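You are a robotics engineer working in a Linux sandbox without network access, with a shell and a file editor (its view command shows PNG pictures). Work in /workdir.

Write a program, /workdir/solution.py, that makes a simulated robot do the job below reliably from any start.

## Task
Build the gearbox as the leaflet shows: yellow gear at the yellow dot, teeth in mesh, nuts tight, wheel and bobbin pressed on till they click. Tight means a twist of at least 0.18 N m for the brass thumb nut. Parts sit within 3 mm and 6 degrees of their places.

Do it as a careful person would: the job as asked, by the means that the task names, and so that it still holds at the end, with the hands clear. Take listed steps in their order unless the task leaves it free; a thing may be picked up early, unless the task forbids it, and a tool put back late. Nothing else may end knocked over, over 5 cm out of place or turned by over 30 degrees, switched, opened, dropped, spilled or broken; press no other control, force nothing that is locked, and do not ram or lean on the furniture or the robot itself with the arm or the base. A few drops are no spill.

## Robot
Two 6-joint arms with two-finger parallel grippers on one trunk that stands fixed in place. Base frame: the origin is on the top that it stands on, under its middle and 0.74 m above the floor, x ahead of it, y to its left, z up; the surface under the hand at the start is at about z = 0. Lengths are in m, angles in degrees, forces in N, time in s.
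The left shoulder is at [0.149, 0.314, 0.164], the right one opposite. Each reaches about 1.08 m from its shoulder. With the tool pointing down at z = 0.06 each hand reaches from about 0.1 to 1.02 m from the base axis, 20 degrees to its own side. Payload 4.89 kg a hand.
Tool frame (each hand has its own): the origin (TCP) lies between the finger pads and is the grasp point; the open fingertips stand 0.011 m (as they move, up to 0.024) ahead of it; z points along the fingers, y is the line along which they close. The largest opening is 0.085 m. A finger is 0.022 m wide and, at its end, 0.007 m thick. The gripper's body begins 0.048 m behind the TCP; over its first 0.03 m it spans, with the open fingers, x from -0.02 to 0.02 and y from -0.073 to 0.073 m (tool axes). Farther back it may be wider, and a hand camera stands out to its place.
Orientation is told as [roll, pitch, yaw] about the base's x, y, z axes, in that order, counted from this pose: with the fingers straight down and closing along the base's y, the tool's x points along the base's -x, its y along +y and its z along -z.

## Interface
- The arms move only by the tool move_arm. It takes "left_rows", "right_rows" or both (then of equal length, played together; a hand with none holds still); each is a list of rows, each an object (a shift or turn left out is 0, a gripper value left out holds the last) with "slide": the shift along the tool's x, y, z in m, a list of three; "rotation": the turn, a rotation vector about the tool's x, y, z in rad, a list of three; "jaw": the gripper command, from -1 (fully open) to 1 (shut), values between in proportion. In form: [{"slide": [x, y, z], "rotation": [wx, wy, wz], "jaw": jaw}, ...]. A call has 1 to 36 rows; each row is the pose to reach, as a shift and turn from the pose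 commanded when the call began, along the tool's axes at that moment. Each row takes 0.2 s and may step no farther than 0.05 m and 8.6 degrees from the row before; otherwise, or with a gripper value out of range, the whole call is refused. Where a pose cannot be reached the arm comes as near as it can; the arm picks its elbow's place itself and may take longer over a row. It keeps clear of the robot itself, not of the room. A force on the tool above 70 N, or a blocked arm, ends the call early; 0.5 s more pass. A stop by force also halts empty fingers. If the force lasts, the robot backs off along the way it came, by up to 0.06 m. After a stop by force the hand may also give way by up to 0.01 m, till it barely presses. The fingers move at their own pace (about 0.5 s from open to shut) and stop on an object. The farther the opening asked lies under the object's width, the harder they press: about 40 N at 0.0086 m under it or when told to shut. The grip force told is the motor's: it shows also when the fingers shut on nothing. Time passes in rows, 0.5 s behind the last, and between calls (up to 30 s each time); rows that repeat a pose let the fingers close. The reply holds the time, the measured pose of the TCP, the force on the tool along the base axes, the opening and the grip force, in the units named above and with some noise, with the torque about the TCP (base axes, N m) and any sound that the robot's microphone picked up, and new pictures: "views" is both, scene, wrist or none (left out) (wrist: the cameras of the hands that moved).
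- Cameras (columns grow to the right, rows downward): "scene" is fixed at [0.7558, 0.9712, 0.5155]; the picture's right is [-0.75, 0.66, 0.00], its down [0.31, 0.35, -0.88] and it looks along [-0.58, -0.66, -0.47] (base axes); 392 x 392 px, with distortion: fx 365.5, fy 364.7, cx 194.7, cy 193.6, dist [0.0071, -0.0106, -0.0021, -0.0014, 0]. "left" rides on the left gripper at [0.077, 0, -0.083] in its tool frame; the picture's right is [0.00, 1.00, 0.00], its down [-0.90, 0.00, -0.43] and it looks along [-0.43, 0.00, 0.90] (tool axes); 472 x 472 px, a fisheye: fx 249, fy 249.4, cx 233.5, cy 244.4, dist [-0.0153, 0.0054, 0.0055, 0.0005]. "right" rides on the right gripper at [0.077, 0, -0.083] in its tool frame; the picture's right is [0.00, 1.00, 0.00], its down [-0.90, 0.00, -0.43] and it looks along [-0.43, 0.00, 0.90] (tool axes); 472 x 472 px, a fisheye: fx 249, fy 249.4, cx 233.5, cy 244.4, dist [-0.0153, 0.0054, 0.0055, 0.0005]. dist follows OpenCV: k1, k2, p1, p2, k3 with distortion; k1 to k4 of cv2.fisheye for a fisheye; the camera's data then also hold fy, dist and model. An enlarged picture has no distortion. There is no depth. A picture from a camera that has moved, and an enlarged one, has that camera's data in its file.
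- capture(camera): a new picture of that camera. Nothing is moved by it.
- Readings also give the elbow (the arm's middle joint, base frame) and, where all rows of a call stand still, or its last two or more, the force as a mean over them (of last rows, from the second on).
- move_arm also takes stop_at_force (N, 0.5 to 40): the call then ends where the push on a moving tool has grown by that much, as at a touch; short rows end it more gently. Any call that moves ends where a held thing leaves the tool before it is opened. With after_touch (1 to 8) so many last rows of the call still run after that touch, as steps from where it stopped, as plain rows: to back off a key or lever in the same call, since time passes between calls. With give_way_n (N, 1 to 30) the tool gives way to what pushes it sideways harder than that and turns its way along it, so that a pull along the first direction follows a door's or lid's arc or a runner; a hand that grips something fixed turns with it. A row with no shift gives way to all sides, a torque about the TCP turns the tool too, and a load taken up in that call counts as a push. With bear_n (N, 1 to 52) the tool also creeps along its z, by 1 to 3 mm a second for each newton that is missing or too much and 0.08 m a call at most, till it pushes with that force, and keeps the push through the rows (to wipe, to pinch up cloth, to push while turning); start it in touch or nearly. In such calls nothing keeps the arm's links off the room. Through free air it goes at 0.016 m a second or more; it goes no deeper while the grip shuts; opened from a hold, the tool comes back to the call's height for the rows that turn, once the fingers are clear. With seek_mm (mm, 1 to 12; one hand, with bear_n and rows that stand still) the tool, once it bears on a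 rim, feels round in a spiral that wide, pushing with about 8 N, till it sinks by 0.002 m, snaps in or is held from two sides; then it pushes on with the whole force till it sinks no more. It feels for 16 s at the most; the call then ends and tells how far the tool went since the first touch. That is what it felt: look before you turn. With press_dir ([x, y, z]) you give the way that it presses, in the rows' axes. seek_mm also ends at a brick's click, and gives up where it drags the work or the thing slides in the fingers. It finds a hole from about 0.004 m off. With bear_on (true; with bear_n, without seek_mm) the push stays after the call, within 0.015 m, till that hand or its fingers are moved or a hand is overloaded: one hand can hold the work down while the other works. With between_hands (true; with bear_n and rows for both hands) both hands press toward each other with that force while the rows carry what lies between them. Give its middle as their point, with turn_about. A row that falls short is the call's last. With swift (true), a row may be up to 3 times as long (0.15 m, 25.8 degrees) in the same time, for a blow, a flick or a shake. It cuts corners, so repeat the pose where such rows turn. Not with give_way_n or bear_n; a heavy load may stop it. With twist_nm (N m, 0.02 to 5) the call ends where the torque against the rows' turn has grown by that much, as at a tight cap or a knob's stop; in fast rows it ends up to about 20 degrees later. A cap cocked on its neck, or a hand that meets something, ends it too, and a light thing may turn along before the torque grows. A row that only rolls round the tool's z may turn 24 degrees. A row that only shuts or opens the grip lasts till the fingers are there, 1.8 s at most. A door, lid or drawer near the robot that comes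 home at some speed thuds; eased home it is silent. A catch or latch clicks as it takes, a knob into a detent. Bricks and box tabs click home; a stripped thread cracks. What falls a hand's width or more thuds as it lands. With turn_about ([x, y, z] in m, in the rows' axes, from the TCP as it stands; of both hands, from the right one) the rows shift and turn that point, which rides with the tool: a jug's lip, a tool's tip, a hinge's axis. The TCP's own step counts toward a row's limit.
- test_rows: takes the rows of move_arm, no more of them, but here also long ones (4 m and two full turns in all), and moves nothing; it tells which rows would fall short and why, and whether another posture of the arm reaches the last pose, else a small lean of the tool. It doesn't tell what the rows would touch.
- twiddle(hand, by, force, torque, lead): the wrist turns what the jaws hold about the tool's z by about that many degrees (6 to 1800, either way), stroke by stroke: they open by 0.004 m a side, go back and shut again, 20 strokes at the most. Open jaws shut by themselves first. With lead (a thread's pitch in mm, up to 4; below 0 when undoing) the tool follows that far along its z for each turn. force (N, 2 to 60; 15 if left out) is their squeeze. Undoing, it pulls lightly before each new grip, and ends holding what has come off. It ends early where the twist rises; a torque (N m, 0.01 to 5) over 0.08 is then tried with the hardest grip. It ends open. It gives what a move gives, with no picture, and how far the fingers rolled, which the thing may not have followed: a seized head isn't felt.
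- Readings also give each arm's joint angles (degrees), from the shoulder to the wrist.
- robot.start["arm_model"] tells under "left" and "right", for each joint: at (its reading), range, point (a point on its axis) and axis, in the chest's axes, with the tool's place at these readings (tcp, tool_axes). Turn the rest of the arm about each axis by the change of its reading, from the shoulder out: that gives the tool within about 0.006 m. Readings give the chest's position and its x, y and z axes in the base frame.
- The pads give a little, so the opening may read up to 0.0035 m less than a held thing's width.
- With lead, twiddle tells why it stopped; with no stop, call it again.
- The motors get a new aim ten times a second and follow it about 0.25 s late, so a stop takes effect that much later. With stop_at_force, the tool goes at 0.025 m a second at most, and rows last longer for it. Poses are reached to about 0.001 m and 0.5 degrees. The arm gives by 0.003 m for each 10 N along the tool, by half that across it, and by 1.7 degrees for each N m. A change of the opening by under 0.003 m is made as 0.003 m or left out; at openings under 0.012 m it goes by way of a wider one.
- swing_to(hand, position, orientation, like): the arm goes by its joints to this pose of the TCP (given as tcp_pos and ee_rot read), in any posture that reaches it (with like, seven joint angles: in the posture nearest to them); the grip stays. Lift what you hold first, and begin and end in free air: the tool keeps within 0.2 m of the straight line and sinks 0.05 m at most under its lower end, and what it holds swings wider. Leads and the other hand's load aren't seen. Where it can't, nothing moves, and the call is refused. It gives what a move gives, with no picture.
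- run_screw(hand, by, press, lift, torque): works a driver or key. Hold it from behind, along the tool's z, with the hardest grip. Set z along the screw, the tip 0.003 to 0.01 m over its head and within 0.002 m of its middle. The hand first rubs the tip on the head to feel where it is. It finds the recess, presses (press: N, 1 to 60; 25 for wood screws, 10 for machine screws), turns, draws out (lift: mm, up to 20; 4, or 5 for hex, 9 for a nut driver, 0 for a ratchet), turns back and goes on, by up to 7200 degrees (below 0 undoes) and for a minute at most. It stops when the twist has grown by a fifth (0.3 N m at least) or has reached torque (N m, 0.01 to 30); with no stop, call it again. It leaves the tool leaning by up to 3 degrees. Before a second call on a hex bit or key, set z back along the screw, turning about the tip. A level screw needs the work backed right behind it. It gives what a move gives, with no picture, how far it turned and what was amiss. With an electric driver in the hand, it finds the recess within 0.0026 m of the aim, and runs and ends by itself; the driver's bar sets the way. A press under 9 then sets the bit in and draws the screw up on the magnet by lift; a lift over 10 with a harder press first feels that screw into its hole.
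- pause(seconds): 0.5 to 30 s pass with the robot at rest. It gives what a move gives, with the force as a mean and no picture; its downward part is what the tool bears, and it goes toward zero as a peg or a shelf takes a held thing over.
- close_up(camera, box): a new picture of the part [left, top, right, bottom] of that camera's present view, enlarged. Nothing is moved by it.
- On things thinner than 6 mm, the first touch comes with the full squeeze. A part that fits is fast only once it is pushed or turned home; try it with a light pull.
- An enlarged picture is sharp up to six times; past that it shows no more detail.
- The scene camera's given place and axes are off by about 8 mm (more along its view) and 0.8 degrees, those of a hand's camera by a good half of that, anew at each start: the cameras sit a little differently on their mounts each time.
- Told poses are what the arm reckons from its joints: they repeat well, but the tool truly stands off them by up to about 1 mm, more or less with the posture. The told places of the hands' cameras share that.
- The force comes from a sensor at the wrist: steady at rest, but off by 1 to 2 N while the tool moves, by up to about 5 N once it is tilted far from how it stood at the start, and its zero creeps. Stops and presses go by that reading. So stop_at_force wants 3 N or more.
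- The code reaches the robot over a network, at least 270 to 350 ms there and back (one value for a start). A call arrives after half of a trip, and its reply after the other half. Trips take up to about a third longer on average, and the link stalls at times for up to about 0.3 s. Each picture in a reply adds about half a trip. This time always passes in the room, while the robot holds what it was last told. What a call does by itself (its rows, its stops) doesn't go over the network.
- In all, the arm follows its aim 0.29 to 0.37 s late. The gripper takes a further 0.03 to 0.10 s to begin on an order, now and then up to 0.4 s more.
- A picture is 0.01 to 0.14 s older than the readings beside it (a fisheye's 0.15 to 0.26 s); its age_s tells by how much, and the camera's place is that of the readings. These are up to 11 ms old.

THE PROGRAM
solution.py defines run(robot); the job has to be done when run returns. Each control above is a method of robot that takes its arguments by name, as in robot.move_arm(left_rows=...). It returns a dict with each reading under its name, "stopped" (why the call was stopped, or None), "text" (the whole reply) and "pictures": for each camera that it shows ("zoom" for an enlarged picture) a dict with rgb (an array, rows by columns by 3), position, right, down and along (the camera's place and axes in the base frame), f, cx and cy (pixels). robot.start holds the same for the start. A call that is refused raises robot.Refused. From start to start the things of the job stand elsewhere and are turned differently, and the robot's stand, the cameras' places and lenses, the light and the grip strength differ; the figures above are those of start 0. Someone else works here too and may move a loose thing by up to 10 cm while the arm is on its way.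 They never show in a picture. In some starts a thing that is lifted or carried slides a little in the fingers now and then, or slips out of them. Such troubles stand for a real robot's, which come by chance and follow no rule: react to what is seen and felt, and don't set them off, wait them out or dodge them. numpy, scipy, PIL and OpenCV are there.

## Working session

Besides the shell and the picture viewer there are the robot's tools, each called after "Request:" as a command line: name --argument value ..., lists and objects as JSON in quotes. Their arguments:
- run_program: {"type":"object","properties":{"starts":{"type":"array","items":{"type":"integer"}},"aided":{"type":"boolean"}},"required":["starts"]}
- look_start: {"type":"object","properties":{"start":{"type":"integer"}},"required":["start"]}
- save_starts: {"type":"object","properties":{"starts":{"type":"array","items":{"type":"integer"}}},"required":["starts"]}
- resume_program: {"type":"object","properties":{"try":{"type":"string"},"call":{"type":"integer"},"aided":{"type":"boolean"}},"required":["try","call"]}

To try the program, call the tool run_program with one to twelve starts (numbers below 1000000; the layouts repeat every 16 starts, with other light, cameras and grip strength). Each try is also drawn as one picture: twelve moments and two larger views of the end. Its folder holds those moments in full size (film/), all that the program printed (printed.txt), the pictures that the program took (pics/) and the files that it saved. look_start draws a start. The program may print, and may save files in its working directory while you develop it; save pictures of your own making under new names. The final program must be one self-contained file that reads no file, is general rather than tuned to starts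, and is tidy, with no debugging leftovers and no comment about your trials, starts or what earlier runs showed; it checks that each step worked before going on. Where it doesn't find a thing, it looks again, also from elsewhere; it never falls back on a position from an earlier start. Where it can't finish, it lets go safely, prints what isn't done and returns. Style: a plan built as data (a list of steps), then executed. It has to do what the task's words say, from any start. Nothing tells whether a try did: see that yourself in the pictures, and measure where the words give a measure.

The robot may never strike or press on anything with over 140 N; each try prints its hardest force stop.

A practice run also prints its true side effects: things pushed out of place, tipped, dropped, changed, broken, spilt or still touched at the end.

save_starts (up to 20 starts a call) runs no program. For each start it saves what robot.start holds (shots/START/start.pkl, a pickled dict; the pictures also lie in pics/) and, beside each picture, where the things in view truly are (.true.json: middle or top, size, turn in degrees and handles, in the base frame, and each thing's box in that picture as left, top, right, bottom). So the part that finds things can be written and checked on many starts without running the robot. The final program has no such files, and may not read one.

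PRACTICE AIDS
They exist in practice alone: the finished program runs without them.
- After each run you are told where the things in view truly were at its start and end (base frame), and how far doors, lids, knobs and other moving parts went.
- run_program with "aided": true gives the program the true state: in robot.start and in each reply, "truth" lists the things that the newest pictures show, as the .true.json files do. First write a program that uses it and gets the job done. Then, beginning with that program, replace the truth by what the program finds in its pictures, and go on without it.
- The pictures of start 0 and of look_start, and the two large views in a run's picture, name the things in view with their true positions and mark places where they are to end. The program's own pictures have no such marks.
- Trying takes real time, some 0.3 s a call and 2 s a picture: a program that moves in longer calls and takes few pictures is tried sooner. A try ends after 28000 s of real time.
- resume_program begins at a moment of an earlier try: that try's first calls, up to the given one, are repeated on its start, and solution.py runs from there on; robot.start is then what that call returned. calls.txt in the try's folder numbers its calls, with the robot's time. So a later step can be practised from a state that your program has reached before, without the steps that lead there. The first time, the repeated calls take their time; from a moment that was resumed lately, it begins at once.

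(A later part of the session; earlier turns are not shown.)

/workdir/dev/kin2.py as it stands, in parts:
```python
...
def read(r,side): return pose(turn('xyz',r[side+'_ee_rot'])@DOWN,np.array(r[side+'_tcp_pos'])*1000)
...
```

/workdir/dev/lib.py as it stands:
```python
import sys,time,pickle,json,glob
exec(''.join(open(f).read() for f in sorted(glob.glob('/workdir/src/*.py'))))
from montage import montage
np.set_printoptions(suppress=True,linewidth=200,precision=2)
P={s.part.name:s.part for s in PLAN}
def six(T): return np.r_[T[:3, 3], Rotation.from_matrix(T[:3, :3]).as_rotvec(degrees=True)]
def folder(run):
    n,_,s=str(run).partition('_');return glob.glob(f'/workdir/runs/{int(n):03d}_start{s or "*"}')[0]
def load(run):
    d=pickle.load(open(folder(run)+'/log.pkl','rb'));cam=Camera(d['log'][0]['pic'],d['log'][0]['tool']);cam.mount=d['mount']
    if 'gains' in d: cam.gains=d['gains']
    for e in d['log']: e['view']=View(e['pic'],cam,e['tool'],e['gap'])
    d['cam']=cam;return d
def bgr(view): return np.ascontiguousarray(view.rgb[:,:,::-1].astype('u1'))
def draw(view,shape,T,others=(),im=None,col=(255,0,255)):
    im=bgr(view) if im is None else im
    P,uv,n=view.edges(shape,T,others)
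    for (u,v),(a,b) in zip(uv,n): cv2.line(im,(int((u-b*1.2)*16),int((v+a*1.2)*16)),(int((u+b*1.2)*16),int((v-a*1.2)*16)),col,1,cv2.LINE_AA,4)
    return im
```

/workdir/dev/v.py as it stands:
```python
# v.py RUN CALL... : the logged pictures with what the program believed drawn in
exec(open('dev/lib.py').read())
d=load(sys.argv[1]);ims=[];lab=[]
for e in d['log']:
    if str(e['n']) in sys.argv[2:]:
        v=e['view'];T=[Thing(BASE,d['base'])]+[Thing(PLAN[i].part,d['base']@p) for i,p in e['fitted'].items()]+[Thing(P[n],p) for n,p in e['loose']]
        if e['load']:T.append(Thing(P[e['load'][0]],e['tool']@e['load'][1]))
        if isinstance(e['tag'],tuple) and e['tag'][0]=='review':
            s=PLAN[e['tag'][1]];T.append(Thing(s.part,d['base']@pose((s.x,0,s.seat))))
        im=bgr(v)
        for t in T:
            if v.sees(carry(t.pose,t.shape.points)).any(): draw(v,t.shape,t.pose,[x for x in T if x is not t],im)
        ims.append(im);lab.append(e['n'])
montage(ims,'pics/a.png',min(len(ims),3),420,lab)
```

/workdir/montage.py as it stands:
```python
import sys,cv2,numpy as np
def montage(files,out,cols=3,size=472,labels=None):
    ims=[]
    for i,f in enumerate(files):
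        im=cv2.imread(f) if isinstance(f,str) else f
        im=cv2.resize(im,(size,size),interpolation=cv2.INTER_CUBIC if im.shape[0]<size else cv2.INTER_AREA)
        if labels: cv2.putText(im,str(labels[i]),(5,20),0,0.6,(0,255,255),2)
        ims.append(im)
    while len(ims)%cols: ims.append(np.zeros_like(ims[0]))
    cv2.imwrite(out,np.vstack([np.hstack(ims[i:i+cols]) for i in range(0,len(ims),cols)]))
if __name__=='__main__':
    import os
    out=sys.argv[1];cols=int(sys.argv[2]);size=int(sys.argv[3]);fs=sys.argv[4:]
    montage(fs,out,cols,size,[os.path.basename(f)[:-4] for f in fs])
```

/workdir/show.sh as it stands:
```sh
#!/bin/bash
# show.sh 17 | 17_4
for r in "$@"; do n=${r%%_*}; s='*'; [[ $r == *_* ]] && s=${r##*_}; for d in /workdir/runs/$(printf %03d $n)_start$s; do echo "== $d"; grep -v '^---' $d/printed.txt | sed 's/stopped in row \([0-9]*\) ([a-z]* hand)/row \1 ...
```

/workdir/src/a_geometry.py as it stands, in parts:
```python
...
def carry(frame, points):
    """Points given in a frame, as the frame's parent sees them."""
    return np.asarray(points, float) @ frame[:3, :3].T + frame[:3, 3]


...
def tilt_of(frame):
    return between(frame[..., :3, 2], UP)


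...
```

```bash
cd /workdir && ./show.sh 18_18 | cut -c1-220 | sed -n 1,140p
```

```text
== /workdir/runs/018_start18
 [15] base [ 269.1 -282.7 29.8 0. 0. -44.8] mount [ 73.2 -0.6 -72.5 -19.9 -19.7 88.4]
 [15] overview (20, 90)
 [29] inspect [ 344. -207.] teal bridge bar -> teal bridge bar [ 343.1 -208.5 29.8] tilt 0 [0.76]
 [33] inspect [ 494. -516.] large red gear -> large red gear [ 498.5 -518.5 32. ] tilt 18 [0.22, 0.63]
 [37] inspect [ 484. -317.] blue double gear -> blue double gear [ 482.6 -317.9 26.8] tilt 0 [0.65]
 [41] inspect [ 541. -398.] green bobbin -> green bobbin [ 541.4 -399.8 28.8] tilt 0 [0.81]
 [46] inspect [ 166. -139.] small yellow gear -> small yellow gear [ 166.6 -137.9 43.3] tilt 0 [0.75, 0.25]
 [50] inspect [ 73. -211.] brass thumb nut -> brass thumb nut [ 74.4 -208.5 12.2] tilt 61 [0.0, 0.77]
 [54] inspect [ 364. -406.] brass thumb nut -> brass thumb nut [ 363.6 -407.2 21.8] tilt 0 [0.7]
 [58] inspect [148. -14.] steel axle -> steel axle [149. -14.1 47.8] tilt 0 [0.69]
 [62] inspect [180. -46.] steel axle -> steel axle [180.8 -45.9 47.8] tilt 0 [0.66]
 [66] inspect [212. -78.] steel axle -> steel axle [212.7 -77.8 47.8] tilt 0 [0.56]
 [70] inspect [109. -73.] black hand wheel -> black hand wheel [106.6 -77.6 22.8] tilt 0 [0.81]
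 [74] inspect [ 317. -455.] white spacer -> white spacer [ 318. -450.9 5.8] tilt 0 [0.89]
 [79] inspect [ 24. -149.] white spacer -> white spacer [ 29.3 -144.6 19.8] tilt 0 [0.92]
axle at the yellow dot (snap 79, t 196)
 [86] picked steel axle slant 0 tool 0 middle [ 0. -0.3 32.1] gap 10.0
 [88] in hand: shift [-0.3 0.3 0.1] turn [ 0.4 -0.2 0. ] [0.66]
 [90] lowered [-0.3 -0.1 0.2]
 [93] sight [ 0. -0.2 -1.2] spin 0 support 0.73
middle axle (snap 93, t 227)
 [99] picked steel axle slant 0 tool 0 middle [-0.4 0.1 31.5] gap 10.0
 [101] in hand: shift [-0.3 -0.2 0.1] turn [ 0.6 -0. -0. ] [0.66]
 [103] lowered [ 0.7 0.2 -0.4]
 [106] sight [ 0.3 -0.1 -1.3] spin -0 support 0.63
far axle (snap 106, t 251)
 [112] picked steel axle slant 0 tool 0 middle [-0.6 -0.3 32.7] gap 10.0
 [114] in hand: shift [-0.2 0.4 0.1] turn [-0.7 -0.1 0. ] [0.66]
 [116] lowered [ 0.3 -0.2 -0.1]
 [119] sight [-0. -0. -0.7] spin 0 support 0.73
spacer on the far axle (snap 119, t 276)
 [125] picked white spacer slant 10 tool 10 middle [ 6.5 0.7 21.3] gap 18.0
 [127] in hand: shift [-0.4 -0.7 0.2] turn [-0.1 -0.7 0. ] [0.81]
 [129] lowered [ 0.2 0.3 -0.1]
 [132] sight [0.3 0.2 0.2] spin 0 support 0.92
blue gear on the middle axle (snap 132, t 307)
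 [138] picked blue double gear slant 0 tool 0 middle [ 0.1 0.4 22.4] gap 33.6
 [140] in hand: shift [-0. -0.5 -0.3] turn [ 0. -0.8 0.1] [0.62]
 [142] lowered [0.1 0.7 0.3]
 [145] sight [-0.3 0.7 1.2] spin -0 support 0.63
red gear in mesh on the far axle (snap 145, t 334)
 [151] picked large red gear slant 0 tool 18 middle [ 0.1 0.1 25.4] gap 17.2
 [153] in hand: shift [ 0.4 -0.3 -0.2] turn [ 0.2 -0.3 0. ] [0.63]
 [155] lowered [0.4 0.3 1.2]
 [158] sight [-0.2 0.1 1.3] spin -0 support 0.70
yellow gear in mesh at the yellow dot (snap 158, t 360)
 [164] picked small yellow gear slant 0 tool 0 middle [ 0.3 -0.6 30.2] gap 17.2
 [166] in hand: shift [-0.3 0.7 -0.2] turn [-0.2 -0.2 0. ] [0.69]
 [168] lowered [ 0.2 -0.2 0.4]
 [171] sight [-0.3 -0. 0.8] spin 0 support 0.78
spacer on the blue gear (snap 171, t 386)
 [177] picked white spacer slant 0 tool 0 middle [ 0.6 -0.9 21. ] gap 17.6
 [179] in hand: shift [-0.2 0.9 0.2] turn [-0. -0.8 -0. ] [0.76]
 [181] lowered [ 0.5 0.2 -0. ]
 [184] sight [0.1 0.4 0.7] spin 0 support 0.93
bridge bar on the posts (snap 184, t 412)
 [190] picked teal bridge bar slant 0 tool 0 middle [ 0.1 0.3 16.2] gap 32.0
 [192] in hand: shift [-0.1 -0.8 0.1] turn [-0. -0.3 -0. ] [0.62]
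 [194] lowered [0. 0. 0.1]
 [197] sight [0.2 0.5 0. ] spin 0 support 0.71
nut tight at the yellow dot (snap 197, t 435)
 [203] picked brass thumb nut slant 0 tool 0 middle [ 0. -0.1 19. ] gap 25.6
 [205] in hand: shift [0.1 0.1 0.2] turn [0.1 0. 0. ] [0.72]
 [207] lowered [-0.2 -0.1 0.2]
 [210] sight [-0.2 0.1 5.9] spin -0 support 0.78
 [214] twiddle {'by': 1260, 'torque': 0.288} {'stopped': None, 'time': 527.9, 'fingers rolled': 980.0, 'strokes': 6} gap 38.4 tool [-99.7 -0.7 75.7]
 [216] twiddle {'by': 1260, 'torque': 0.288} {'stopped': None, 'time': 590.0, 'fingers rolled': 900.0, 'strokes': 6} gap 38.4 tool [-99.9 -0.1 74.8]
 [218] twiddle {'by': 1260, 'torque': 0.288} {'stopped': 'the twist at the wrist rose to the torque asked for', 'time': 627.6, 'fingers rolled': 304.0, 'strokes': 4} gap 38.8 tool [-100.8 -0.3 75.9]
 [220] move_arm {'twist_nm': 0.23399999999999999} {'stopped': 'row 4: the torque grew by the amount asked', 'time': 630.7} gap 25.6 tool [-100.8 -0.1 76. ]
 [223] sight [-0.1 0.2 0.6] spin -0 support 0.80
far nut tight (snap 223, t 634)
 [229] picked brass thumb nut slant 80 tool 19 middle [-5.3 -0.2 23. ] gap 26.0
 [229] set down
 [232] in hand: shift [0.2 0.1 0.5] turn [0. 1.6 0. ] [0.77]
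 [239] inspect [ 352. -597.] brass thumb nut -> brass thumb nut [ 352. -596.7 12.3] tilt 89 [0.36, 0.67]
 [244] weight 2.0
 [245] picked brass thumb nut slant 75 tool 14 middle [-1.9 0.1 21.4] gap 26.0
 [245] set down
 [248] in hand: shift [-0.9 -0.1 0.2] turn [-0. -0.6 -0. ] [0.82]
 [255] inspect [ 323. -569.] brass thumb nut -> brass thumb nut [ 318.3 -578.4 10.2] tilt 44 [0.43, 0.82]
 [261] picked brass thumb nut slant 0 tool 44 middle [-5.6 -0.2 19.5] gap 26.0
 [263] in hand: shift [-0.3 0.1 0.2] turn [-0.1 0. 0. ] [0.78]
 [265] lowered [ 0.5 -0.2 0.1]
 [268] sight [ 0.3 -0.2 6.2] spin -0 support 0.77
 [272] twiddle {'by': 1260, 'torque': 0.288} {'stopped': None, 'time': 807.3, 'fingers rolled': 1020.0, 'strokes': 7} gap 38.4 tool [100. -0.8 73.7]
 [274] twiddle {'by': 1260, 'torque': 0.288} {'stopped': None, 'time': 872.0, 'fingers rolled': 900.0, 'strokes': 6} gap 38.4 tool [100.3 -0.4 73.5]
 [276] twiddle {'by': 1260, 'torque': 0.288} {'stopped': 'the twist at the wrist rose to the torque asked for', 'time': 908.6, 'fingers rolled': 253.0, 'strokes': 4} gap 38.8 tool [100.3 -0.1 75.5]
 [278] move_arm {'twist_nm': 0.23399999999999999} {'stopped': 'row 4: the torque grew by the amount asked', 'time': 912.0} gap 25.6 tool [100.3 -0.3 75.5]
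 [281] sight [ 0.2 -0.4 -0.6] spin -0 support 0.79
bobbin clicked onto the red gear (snap 281, t 916)
 [287] picked green bobbin slant 0 tool 0 middle [-0.4 -0.9 9.9] gap 36.0
 [289] in hand: shift [ 0.2 0.8 -0.2] turn [ 0. -0.1 0. ] [0.63]
 [292] sight [0.2 0.2 8.1] spin 0 support 0.60
 [293] move_arm {'bear_n': 9, 'seek_mm': 5} {'stopped': 'row 3: it sank and bears again, or is held from two sides', 'time': 941.1} gap 36.0 tool [37.9 0.2 75.3]
 [294] lowered [0.7 0.3 0.3]
 [297] sight [0.1 0.3 1.8] spin -0 support 0.71
 [300] move_arm {'stop_at_force': 16} {'stopped': "row 13: force", 'time': 953.9, 'heard': 'snap'} gap 0.0 tool [ 37.8 0.6 103.7]
 [303] sight [-0.2 0.4 0.2] spin 0 support 0.71
hand wheel clicked onto the yellow gear (snap 303, t 957)
 [310] picked black hand wheel slant 0 tool 0 middle [-0.5 -0.1 16.7] gap 33.6
 [312] in hand: shift [-0.2 0.1 0.4] turn [-0.1 -0.2 -0. ] [0.68]
 [315] sight [-0.9 -0.1 7.4] spin -0 support 0.49
 [316] move_arm {'bear_n': 9, 'seek_mm': 5} {'stopped': None, 'time': 1002.0} gap 33.6 tool [-55.3 -2.9 75.7]
 [317] lowered [-3.1 -2.7 -0.4]
 [320] sight [-0.2 -1.2 6.4] spin -0 support 0.35
 [322] sight [-0.4 -1.2 6.3] spin 0 support 0.30
 [325] sight [-0.3 -1.2 -0.4] spin -0 support 0.30
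hand wheel clicked onto the yellow gear: the black hand wheel is not in its place
 [328] sight [-0.4 -0.2 0.7] spin 0 support 0.15
 [330] sight [-0.1 -1.9 -0.8] spin -0 support 0.46
 [333] move_arm {'stop_at_force': 16} {'stopped': "row 13: force", 'time': 1037.4} gap 0.0 tool [-51.8 0.1 92.5]
 [334] move_arm {'stop_at_force': 28} {'stopped': "row 10: force", 'time': 1040.3, 'heard': 'snap'} gap 0.0 tool [-52.4 0.1 91.4]
 [337] sight [-0.1 0.1 0.4] spin 0 support 0.14
 [339] sight [-0.2 -0.2 6.7] spin -0 support 0.20
 [342] sight [-1. -0.6 4.6] spin 0 support 0.31
hand wheel clicked onto the yellow gear: the black hand wheel is not in its place
 [344] sight [-1.6 -2. -1.8] spin -0 support 0.71
 [345] sight [-1.6 -2. -1.8] spin -0 support 0.74
The gearbox is built.
```

```bash
cd /workdir && ./show.sh 18_20 | cut -c1-170 | awk '/spacer on the blue/{p=1} p' | grep -v "in hand" | head -60; ./show.sh 18_24 | cut -c1-200 | grep -v "in hand\|inspect\|picked\|lowered" | tail -32
```

```text
spacer on the blue gear (snap 188, t 418)
 [194] picked white spacer slant 95 tool 7 middle [-2.5 0.1 22.8] gap 18.0
 [194] set down
 [204] inspect [ -46. -145.] white spacer -> white spacer [ -56.1 -146.1 6.4] tilt 0 [0.95]
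 [210] picked white spacer slant 0 tool 0 middle [ 0.5 -0.4 21.1] gap 18.0
 [214] lowered [-0.1 -0.1 -0.5]
 [217] sight [ 0.2 -0.1 0.3] spin 0 support 0.95
bridge bar on the posts (snap 217, t 480)
 [223] picked teal bridge bar slant 0 tool 0 middle [ 0.1 -0.3 16.3] gap 32.0
 [227] lowered [-0.3 0.8 0.2]
 [230] sight [0.2 0.5 0.2] spin 0 support 0.73
nut tight at the yellow dot (snap 230, t 503)
 [236] picked brass thumb nut slant 0 tool 0 middle [-0.3 -0.7 20.4] gap 25.6
 [240] lowered [-1. 0.5 -0. ]
 [243] sight [-0.5 0.6 6.7] spin 0 support 0.79
 [247] twiddle {'by': 1260, 'torque': 0.288} {'stopped': None, 'time': 598.6, 'head pan, tilt': [-36.4, 61.6], 'fingers rolled': 1160.0, 'strokes': 7} gap 38.4 tool [-100
 [249] twiddle {'by': 1260, 'torque': 0.288} {'stopped': None, 'time': 661.6, 'head pan, tilt': [-36.4, 61.6], 'fingers rolled': 900.0, 'strokes': 6} gap 38.4 tool [-101.
 [251] twiddle {'by': 1260, 'torque': 0.288} {'stopped': 'the twist at the wrist rose to the torque asked for', 'time': 687.6, 'head pan, tilt': [-36.4, 61.6], 'fingers r
 [253] move_arm {'twist_nm': 0.23399999999999999} {'stopped': 'row 4: the torque grew by the amount asked', 'time': 690.5, 'head pan, tilt': [-36.4, 61.6]} gap 26.0 tool 
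 [256] sight [-0.4 1.5 -0.7] spin -0 support 0.75
far nut tight (snap 256, t 694)
 [262] picked brass thumb nut slant 100 tool 11 middle [ 0.4 0.2 20.3] gap 26.0
 [262] set down
 [271] inspect [ -46. -145.] brass thumb nut -> brass thumb nut [ -45.5 -145. 12.5] tilt 89 [0.38, 0.69]
 [276] weight 1.7
 [277] picked brass thumb nut slant 90 tool 1 middle [-2.5 -0. 20.7] gap 26.0
 [277] set down
 [286] inspect [ -46. -145.] brass thumb nut -> brass thumb nut [ -47.1 -143.9 12.2] tilt 90 [0.36, 0.68]
 [292] picked brass thumb nut slant 90 tool 0 middle [ 1. -0.1 20.9] gap 26.0
 [292] set down
 [301] inspect [ -45. -145.] brass thumb nut -> brass thumb nut [ -46.5 -144.6 12.6] tilt 90 [0.38, 0.69]
 [306] weight 1.7
 [307] picked brass thumb nut slant 90 tool 0 middle [-2.4 -0.3 21.1] gap 26.0
 [307] set down
 [316] inspect [ -46. -144.] brass thumb nut -> brass thumb nut [ -46.8 -143.7 12.1] tilt 90 [0.39, 0.67]
 [322] picked brass thumb nut slant 90 tool 0 middle [ 0.6 0.5 21. ] gap 26.0
 [322] set down
 [331] inspect [ -46. -145.] brass thumb nut -> brass thumb nut [ -45.9 -145.7 12.3] tilt 90 [0.38, 0.68]
 [337] picked brass thumb nut slant 90 tool 0 middle [ 0.5 0.3 21. ] gap 26.0
 [337] set down
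 [346] inspect [ -46. -145.] brass thumb nut -> brass thumb nut [ -46.5 -144.9 12.2] tilt 90 [0.37, 0.67]
far nut tight: no good grip on the brass thumb nut was found
 [353] weight 1.7
 [354] picked brass thumb nut slant 90 tool 0 middle [-5.7 -0.1 20.6] gap 26.0
 [354] set down
 [363] inspect [ -46. -144.] brass thumb nut -> brass thumb nut [ -45.8 -144.9 12.1] tilt 90 [0.39, 0.68]
 [369] picked brass thumb nut slant 90 tool 0 middle [ 0.7 0.1 20.6] gap 26.0
 [369] set down
 [378] inspect [ -46. -145.] brass thumb nut -> brass thumb nut [ -46.3 -144.5 12.3] tilt 90 [0.37, 0.67]
 [384] picked brass thumb nut slant 90 tool 0 middle [ 0.7 -0.2 20.6] gap 26.0
 [384] set down
 [393] inspect [ -46. -145.] brass thumb nut -> brass thumb nut [ -46.2 -145.5 12.8] tilt 89 [0.37, 0.68]
 [399] picked brass thumb nut slant 90 tool 1 middle [ 1. -0.2 20.8] gap 26.0
 [399] set down
 [408] inspect [ -46. -144.] brass thumb nut -> brass thumb nut [ -46.4 -143.9 12.2] tilt 90 [0.39, 0.68]
 [414] picked brass thumb nut slant 90 tool 0 middle [ 0.8 -0. 20.4] gap 26.0
 [414] set down
 [423] inspect [ -46. -145.] brass thumb nut -> brass thumb nut [ -45.9 -144.8 12.3] tilt 90 [0.38, 0.68]
 [429] picked brass thumb nut slant 90 tool 0 middle [ 0.5 -0.1 20.3] gap 26.0
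 [429] set down
bridge bar on the posts (snap 205, t 434)
 [218] sight [0.2 1. 0. ] spin -0 support 0.68
nut tight at the yellow dot (snap 218, t 457)
 [224] set down
 [244] sight [ 0. 0.3 10.8] spin -0 support 0.70
 [245] move_arm {'bear_n': 9, 'seek_mm': 5} {'stopped': 'row 3: it sank and bears again, or is held from two sides', 'time': 516.3} gap 24.7 tool [-102.2 -1. 79.1]
 [249] sight [-0.8 -0.8 6.5] spin -0 support 0.68
 [253] twiddle {'by': 1260, 'torque': 0.288} {'stopped': None, 'time': 591.1, 'fingers rolled': 1160.0, 'strokes': 7} gap 37.7 tool [-101. -1.6 73.5]
 [255] twiddle {'by': 1260, 'torque': 0.288} {'stopped': None, 'time': 653.8, 'fingers rolled': 900.0, 'strokes': 6} gap 37.7 tool [-100.2 -0.2 74.2]
 [257] twiddle {'by': 1260, 'torque': 0.288} {'stopped': 'the twist at the wrist rose to the torque asked for', 'time': 679.3, 'fingers rolled': 105.0, 'strokes': 3} gap 37.7 tool [-100.1 0.3 76.3]
 [259] move_arm {'twist_nm': 0.23399999999999999} {'stopped': 'row 3: the torque grew by the amount asked', 'time': 682.4} gap 25.7 tool [-100.2 0.3 76.4]
 [262] sight [-0.2 0.5 0. ] spin -0 support 0.76
far nut tight (snap 262, t 686)
 [275] sight [ 0. -0.2 6. ] spin -0 support 0.75
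 [279] twiddle {'by': 1260, 'torque': 0.288} {'stopped': None, 'time': 776.9, 'fingers rolled': 1020.0, 'strokes': 7} gap 38.4 tool [99.5 0.8 73.7]
 [281] twiddle {'by': 1260, 'torque': 0.288} {'stopped': None, 'time': 839.2, 'fingers rolled': 900.0, 'strokes': 6} gap 38.4 tool [99.1 -0.6 73.5]
 [283] twiddle {'by': 1260, 'torque': 0.288} {'stopped': 'the twist at the wrist rose to the torque asked for', 'time': 876.0, 'fingers rolled': 259.0, 'strokes': 4} gap 39.6 tool [99.6 0.1 75.5]
 [285] move_arm {'twist_nm': 0.23399999999999999} {'stopped': 'row 3: the torque grew by the amount asked', 'time': 878.7} gap 25.7 tool [99.6 0. 75.7]
 [288] sight [-0. 0.4 0.4] spin -0 support 0.79
bobbin clicked onto the red gear (snap 288, t 882)
 [301] sight [-0.2 0.3 1.4] spin 0 support 0.63
 [304] move_arm {'stop_at_force': 16} {'stopped': "row 13: force", 'time': 913.7} gap 0.0 tool [ 38.5 0.2 104.5]
 [305] move_arm {'stop_at_force': 28} {'stopped': "row 11: force", 'time': 916.6, 'heard': 'snap'} gap 0.0 tool [ 38.4 0.4 103.6]
 [308] sight [0. 0.6 0.4] spin 0 support 0.66
hand wheel clicked onto the yellow gear (snap 308, t 920)
 [320] sight [-0.5 -1.1 9.5] spin -0 support 0.34
 [321] move_arm {'bear_n': 9, 'seek_mm': 5} {'stopped': 'row 3: it sank and bears again, or is held from two sides', 'time': 947.7} gap 33.6 tool [-52.5 0.8 77.1]
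 [325] sight [-0.2 0.5 0.9] spin 0 support 0.73
 [328] move_arm {'stop_at_force': 16} {'stopped': "row 12: force", 'time': 960.0} gap 0.0 tool [-52.3 0.8 93.1]
 [329] move_arm {'stop_at_force': 28} {'stopped': "row 10: force", 'time': 962.7, 'heard': 'snap'} gap 0.0 tool [-52.6 0.2 91.7]
 [332] sight [-0.3 0. -0.3] spin 0 support 0.73
The gearbox is built.
```

View /workdir/runs/018_start20/film.png

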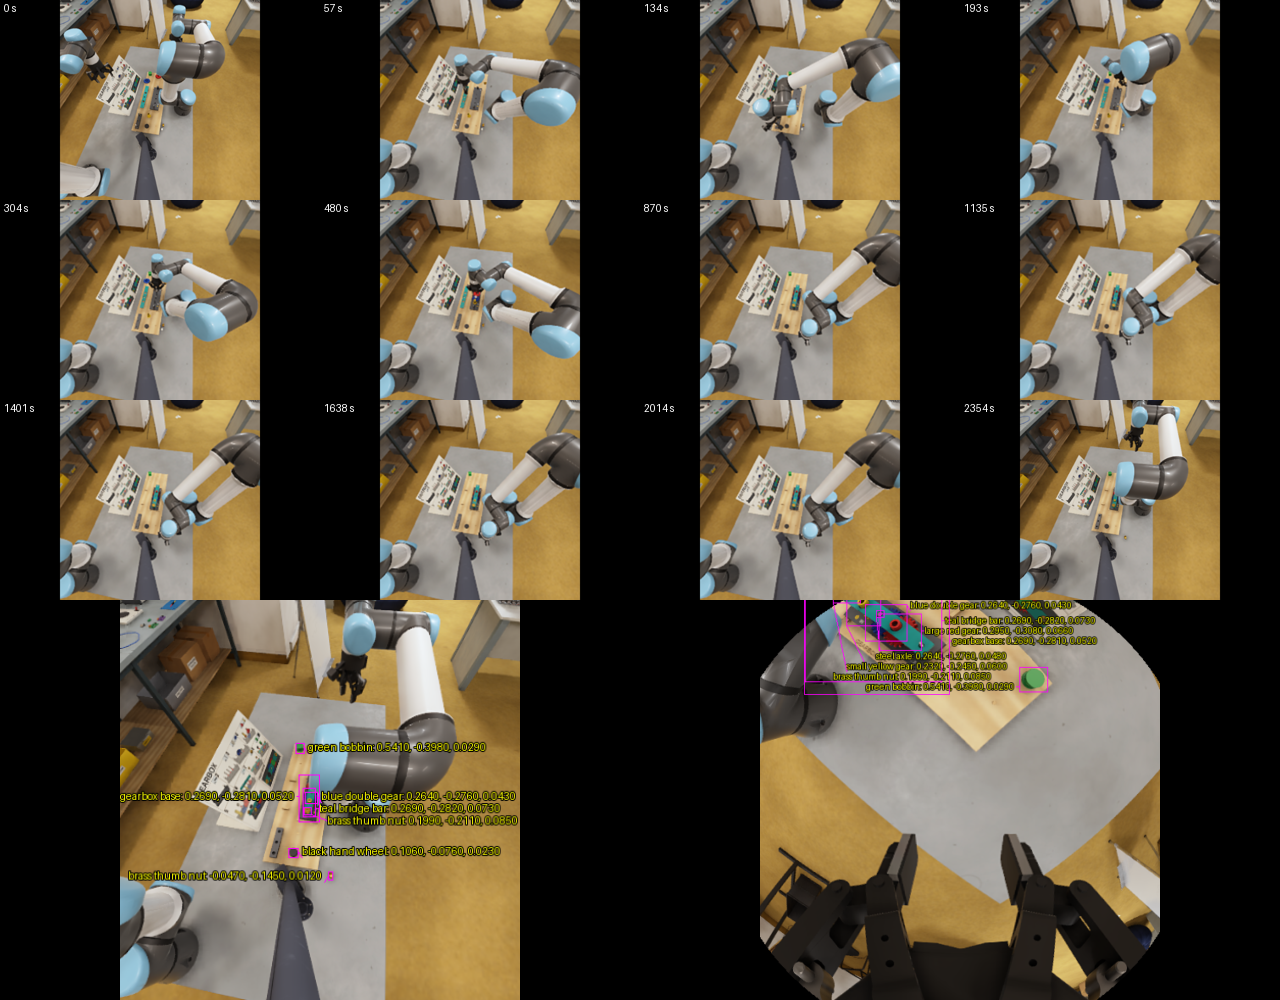

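```bash
cd /workdir && grep -l "head pan" runs/*/printed.txt; python3 - <<'E'
import pickle
for n in range(16):
    try:s=pickle.load(open(f'shots/{n}/start.pkl','rb'))
    except Exception as e: print(n,'-');continue
    print(n,[ (k,s[k]) for k in s if 'head' in k],s['pictures']['scene']['position'],s['arm_model']['right']['point'][0],s['chest position'])
E
cat runs/018_start20/pics/000_scene.json; ./show.sh 18_24 | sed -n '/nut tight at the y/,/twiddle/p' | cut -c1-200
```

```text
runs/018_start20/printed.txt
0 [] [0.7558 0.9712 0.5155] [0.06, -0.42, 0.0] [0.0, -0.0001, 0.1639]
1 [] [0.5488 0.9863 0.6706] [0.06, -0.42, 0.0] [-0.0002, -0.0, 0.1642]
2 [] [ 0.7784 -1.0376  0.3432] [0.06, -0.42, 0.0] [0.0001, -0.0001, 0.164]
3 [('head pan, tilt', [-29.0, 61.7])] [-0.0991 -0.0338  0.8363] [0.06, -0.42, 0.0] [0.0001, 0.0001, 0.164]
4 [] [ 0.4524 -1.1146  0.3258] [0.06, -0.42, 0.0] [0.0001, -0.0001, 0.1641]
5 [] [ 0.5965 -1.3804  0.5467] [0.06, -0.42, 0.0] [0.0, -0.0, 0.164]
6 [] [ 0.4759 -1.1568  0.3394] [0.06, -0.42, 0.0] [-0.0001, 0.0, 0.164]
7 [] [ 0.8454 -1.3004  0.4397] [0.06, -0.42, 0.0] [0.0001, -0.0002, 0.164]
8 [] [-0.521  -0.2345  1.0568] [0.06, -0.42, 0.0] [-0.0002, -0.0, 0.1641]
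9 -
10 [] [-0.3634  0.1758  0.4661] [0.06, -0.42, 0.0] [0.0, 0.0001, 0.1642]
11 [] [ 0.7851 -1.016   0.3528] [0.06, -0.42, 0.0] [0.0001, -0.0, 0.1641]
12 [] [-0.5769 -0.0336  0.9594] [0.06, -0.42, 0.0] [-0.0, 0.0, 0.164]
13 [] [0.5929 0.9931 0.7186] [0.06, -0.42, 0.0] [0.0002, -0.0, 0.164]
14 [] [ 0.8099 -1.8413  0.5682] [0.06, -0.42, 0.0] [0.0002, 0.0, 0.164]
15 [] [-0.4841 -0.0344  1.0599] [0.06, -0.42, 0.0] [-0.0001, 0.0, 0.1639]
{"position": [-0.1038, -0.0415, 0.8366], "right": [-0.5937, -0.8047, 0.0], "down": [-0.7077, 0.5221, -0.476], "along": [0.383, -0.2826, -0.8795], "f": 199.0, "cx": 194.7, "cy": 193.6, "fy": 198.6, "dist": [0.0071, -0.0106, -0.0021, -0.0014, 0], "model": "radial", "age_s": 0.034}nut tight at the yellow dot (snap 218, t 457)
 [224] picked brass thumb nut slant 10 tool 10 middle [-0.3 0.5 18.9] gap 24.7
 [224] set down
 [226] in hand: shift [-1. -0.4 0.4] turn [0. 1.8 0. ] [0.72]
 [233] inspect [ -44. -143.] brass thumb nut -> brass thumb nut [ -44.6 -144. 7.8] tilt 0 [0.73]
 [239] picked brass thumb nut slant 0 tool 0 middle [-0.2 0.2 19.5] gap 24.7
 [241] in hand: shift [-0.1 -0.1 -0.1] turn [-0.1 -0.5 -0. ] [0.73]
 [244] sight [ 0. 0.3 10.8] spin -0 support 0.70
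 [245] move_arm {'bear_n': 9, 'seek_mm': 5} {'stopped': 'row 3: it sank and bears again, or is held from two sides', 'time': 516.3} gap 24.7 tool [-102.2 -1. 79.1]
 [246] lowered [-2. -1. -0.9]
 [249] sight [-0.8 -0.8 6.5] spin -0 support 0.68
 [253] twiddle {'by': 1260, 'torque': 0.288} {'stopped': None, 'time': 591.1, 'fingers rolled': 1160.0, 'strokes': 7} gap 37.7 tool [-101. -1.6 73.5]
```

```bash
cd /workdir && python3 - <<'E'
exec(open('dev/lib.py').read())
for run,ns in(('18_18',(232,248)),('18_20',range(195,200)),('18_24',(226,))):
  d=load(run)
  for e in d['log']:
    if e['n'] in ns and e['load']:
        H=e['tool']@e['load'][1];print(run,e['n'],'tool',round(180-tilt_of(e['tool'])),'lean',round(tilt_of(H)),'low',carry(H,P[e['load'][0]].vertices)[:,2].min().round(1),carry(H,P[e['load'][0]].middle),H[:3,2])
E
rm -f pics/a.png; python3 dev/v.py 18_18 232 248 253 255 258 263
```

```text
18_18 232 tool 10 lean 90 low 24.6 [ 351.84 -597.     37.74] [-0.5   0.87  0.  ]
18_18 248 tool 65 lean 10 low 30.3 [ 322.89 -569.     38.98] [0.   0.17 0.98]
18_20 197 tool 60 lean 155 low 26.4 [ -45.92 -144.87   35.38] [-0.37 -0.2  -0.91]
18_24 226 tool 5 lean 5 low 25.0 [ -44.89 -144.39   33.15] [-0.   -0.09  1.  ]
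```

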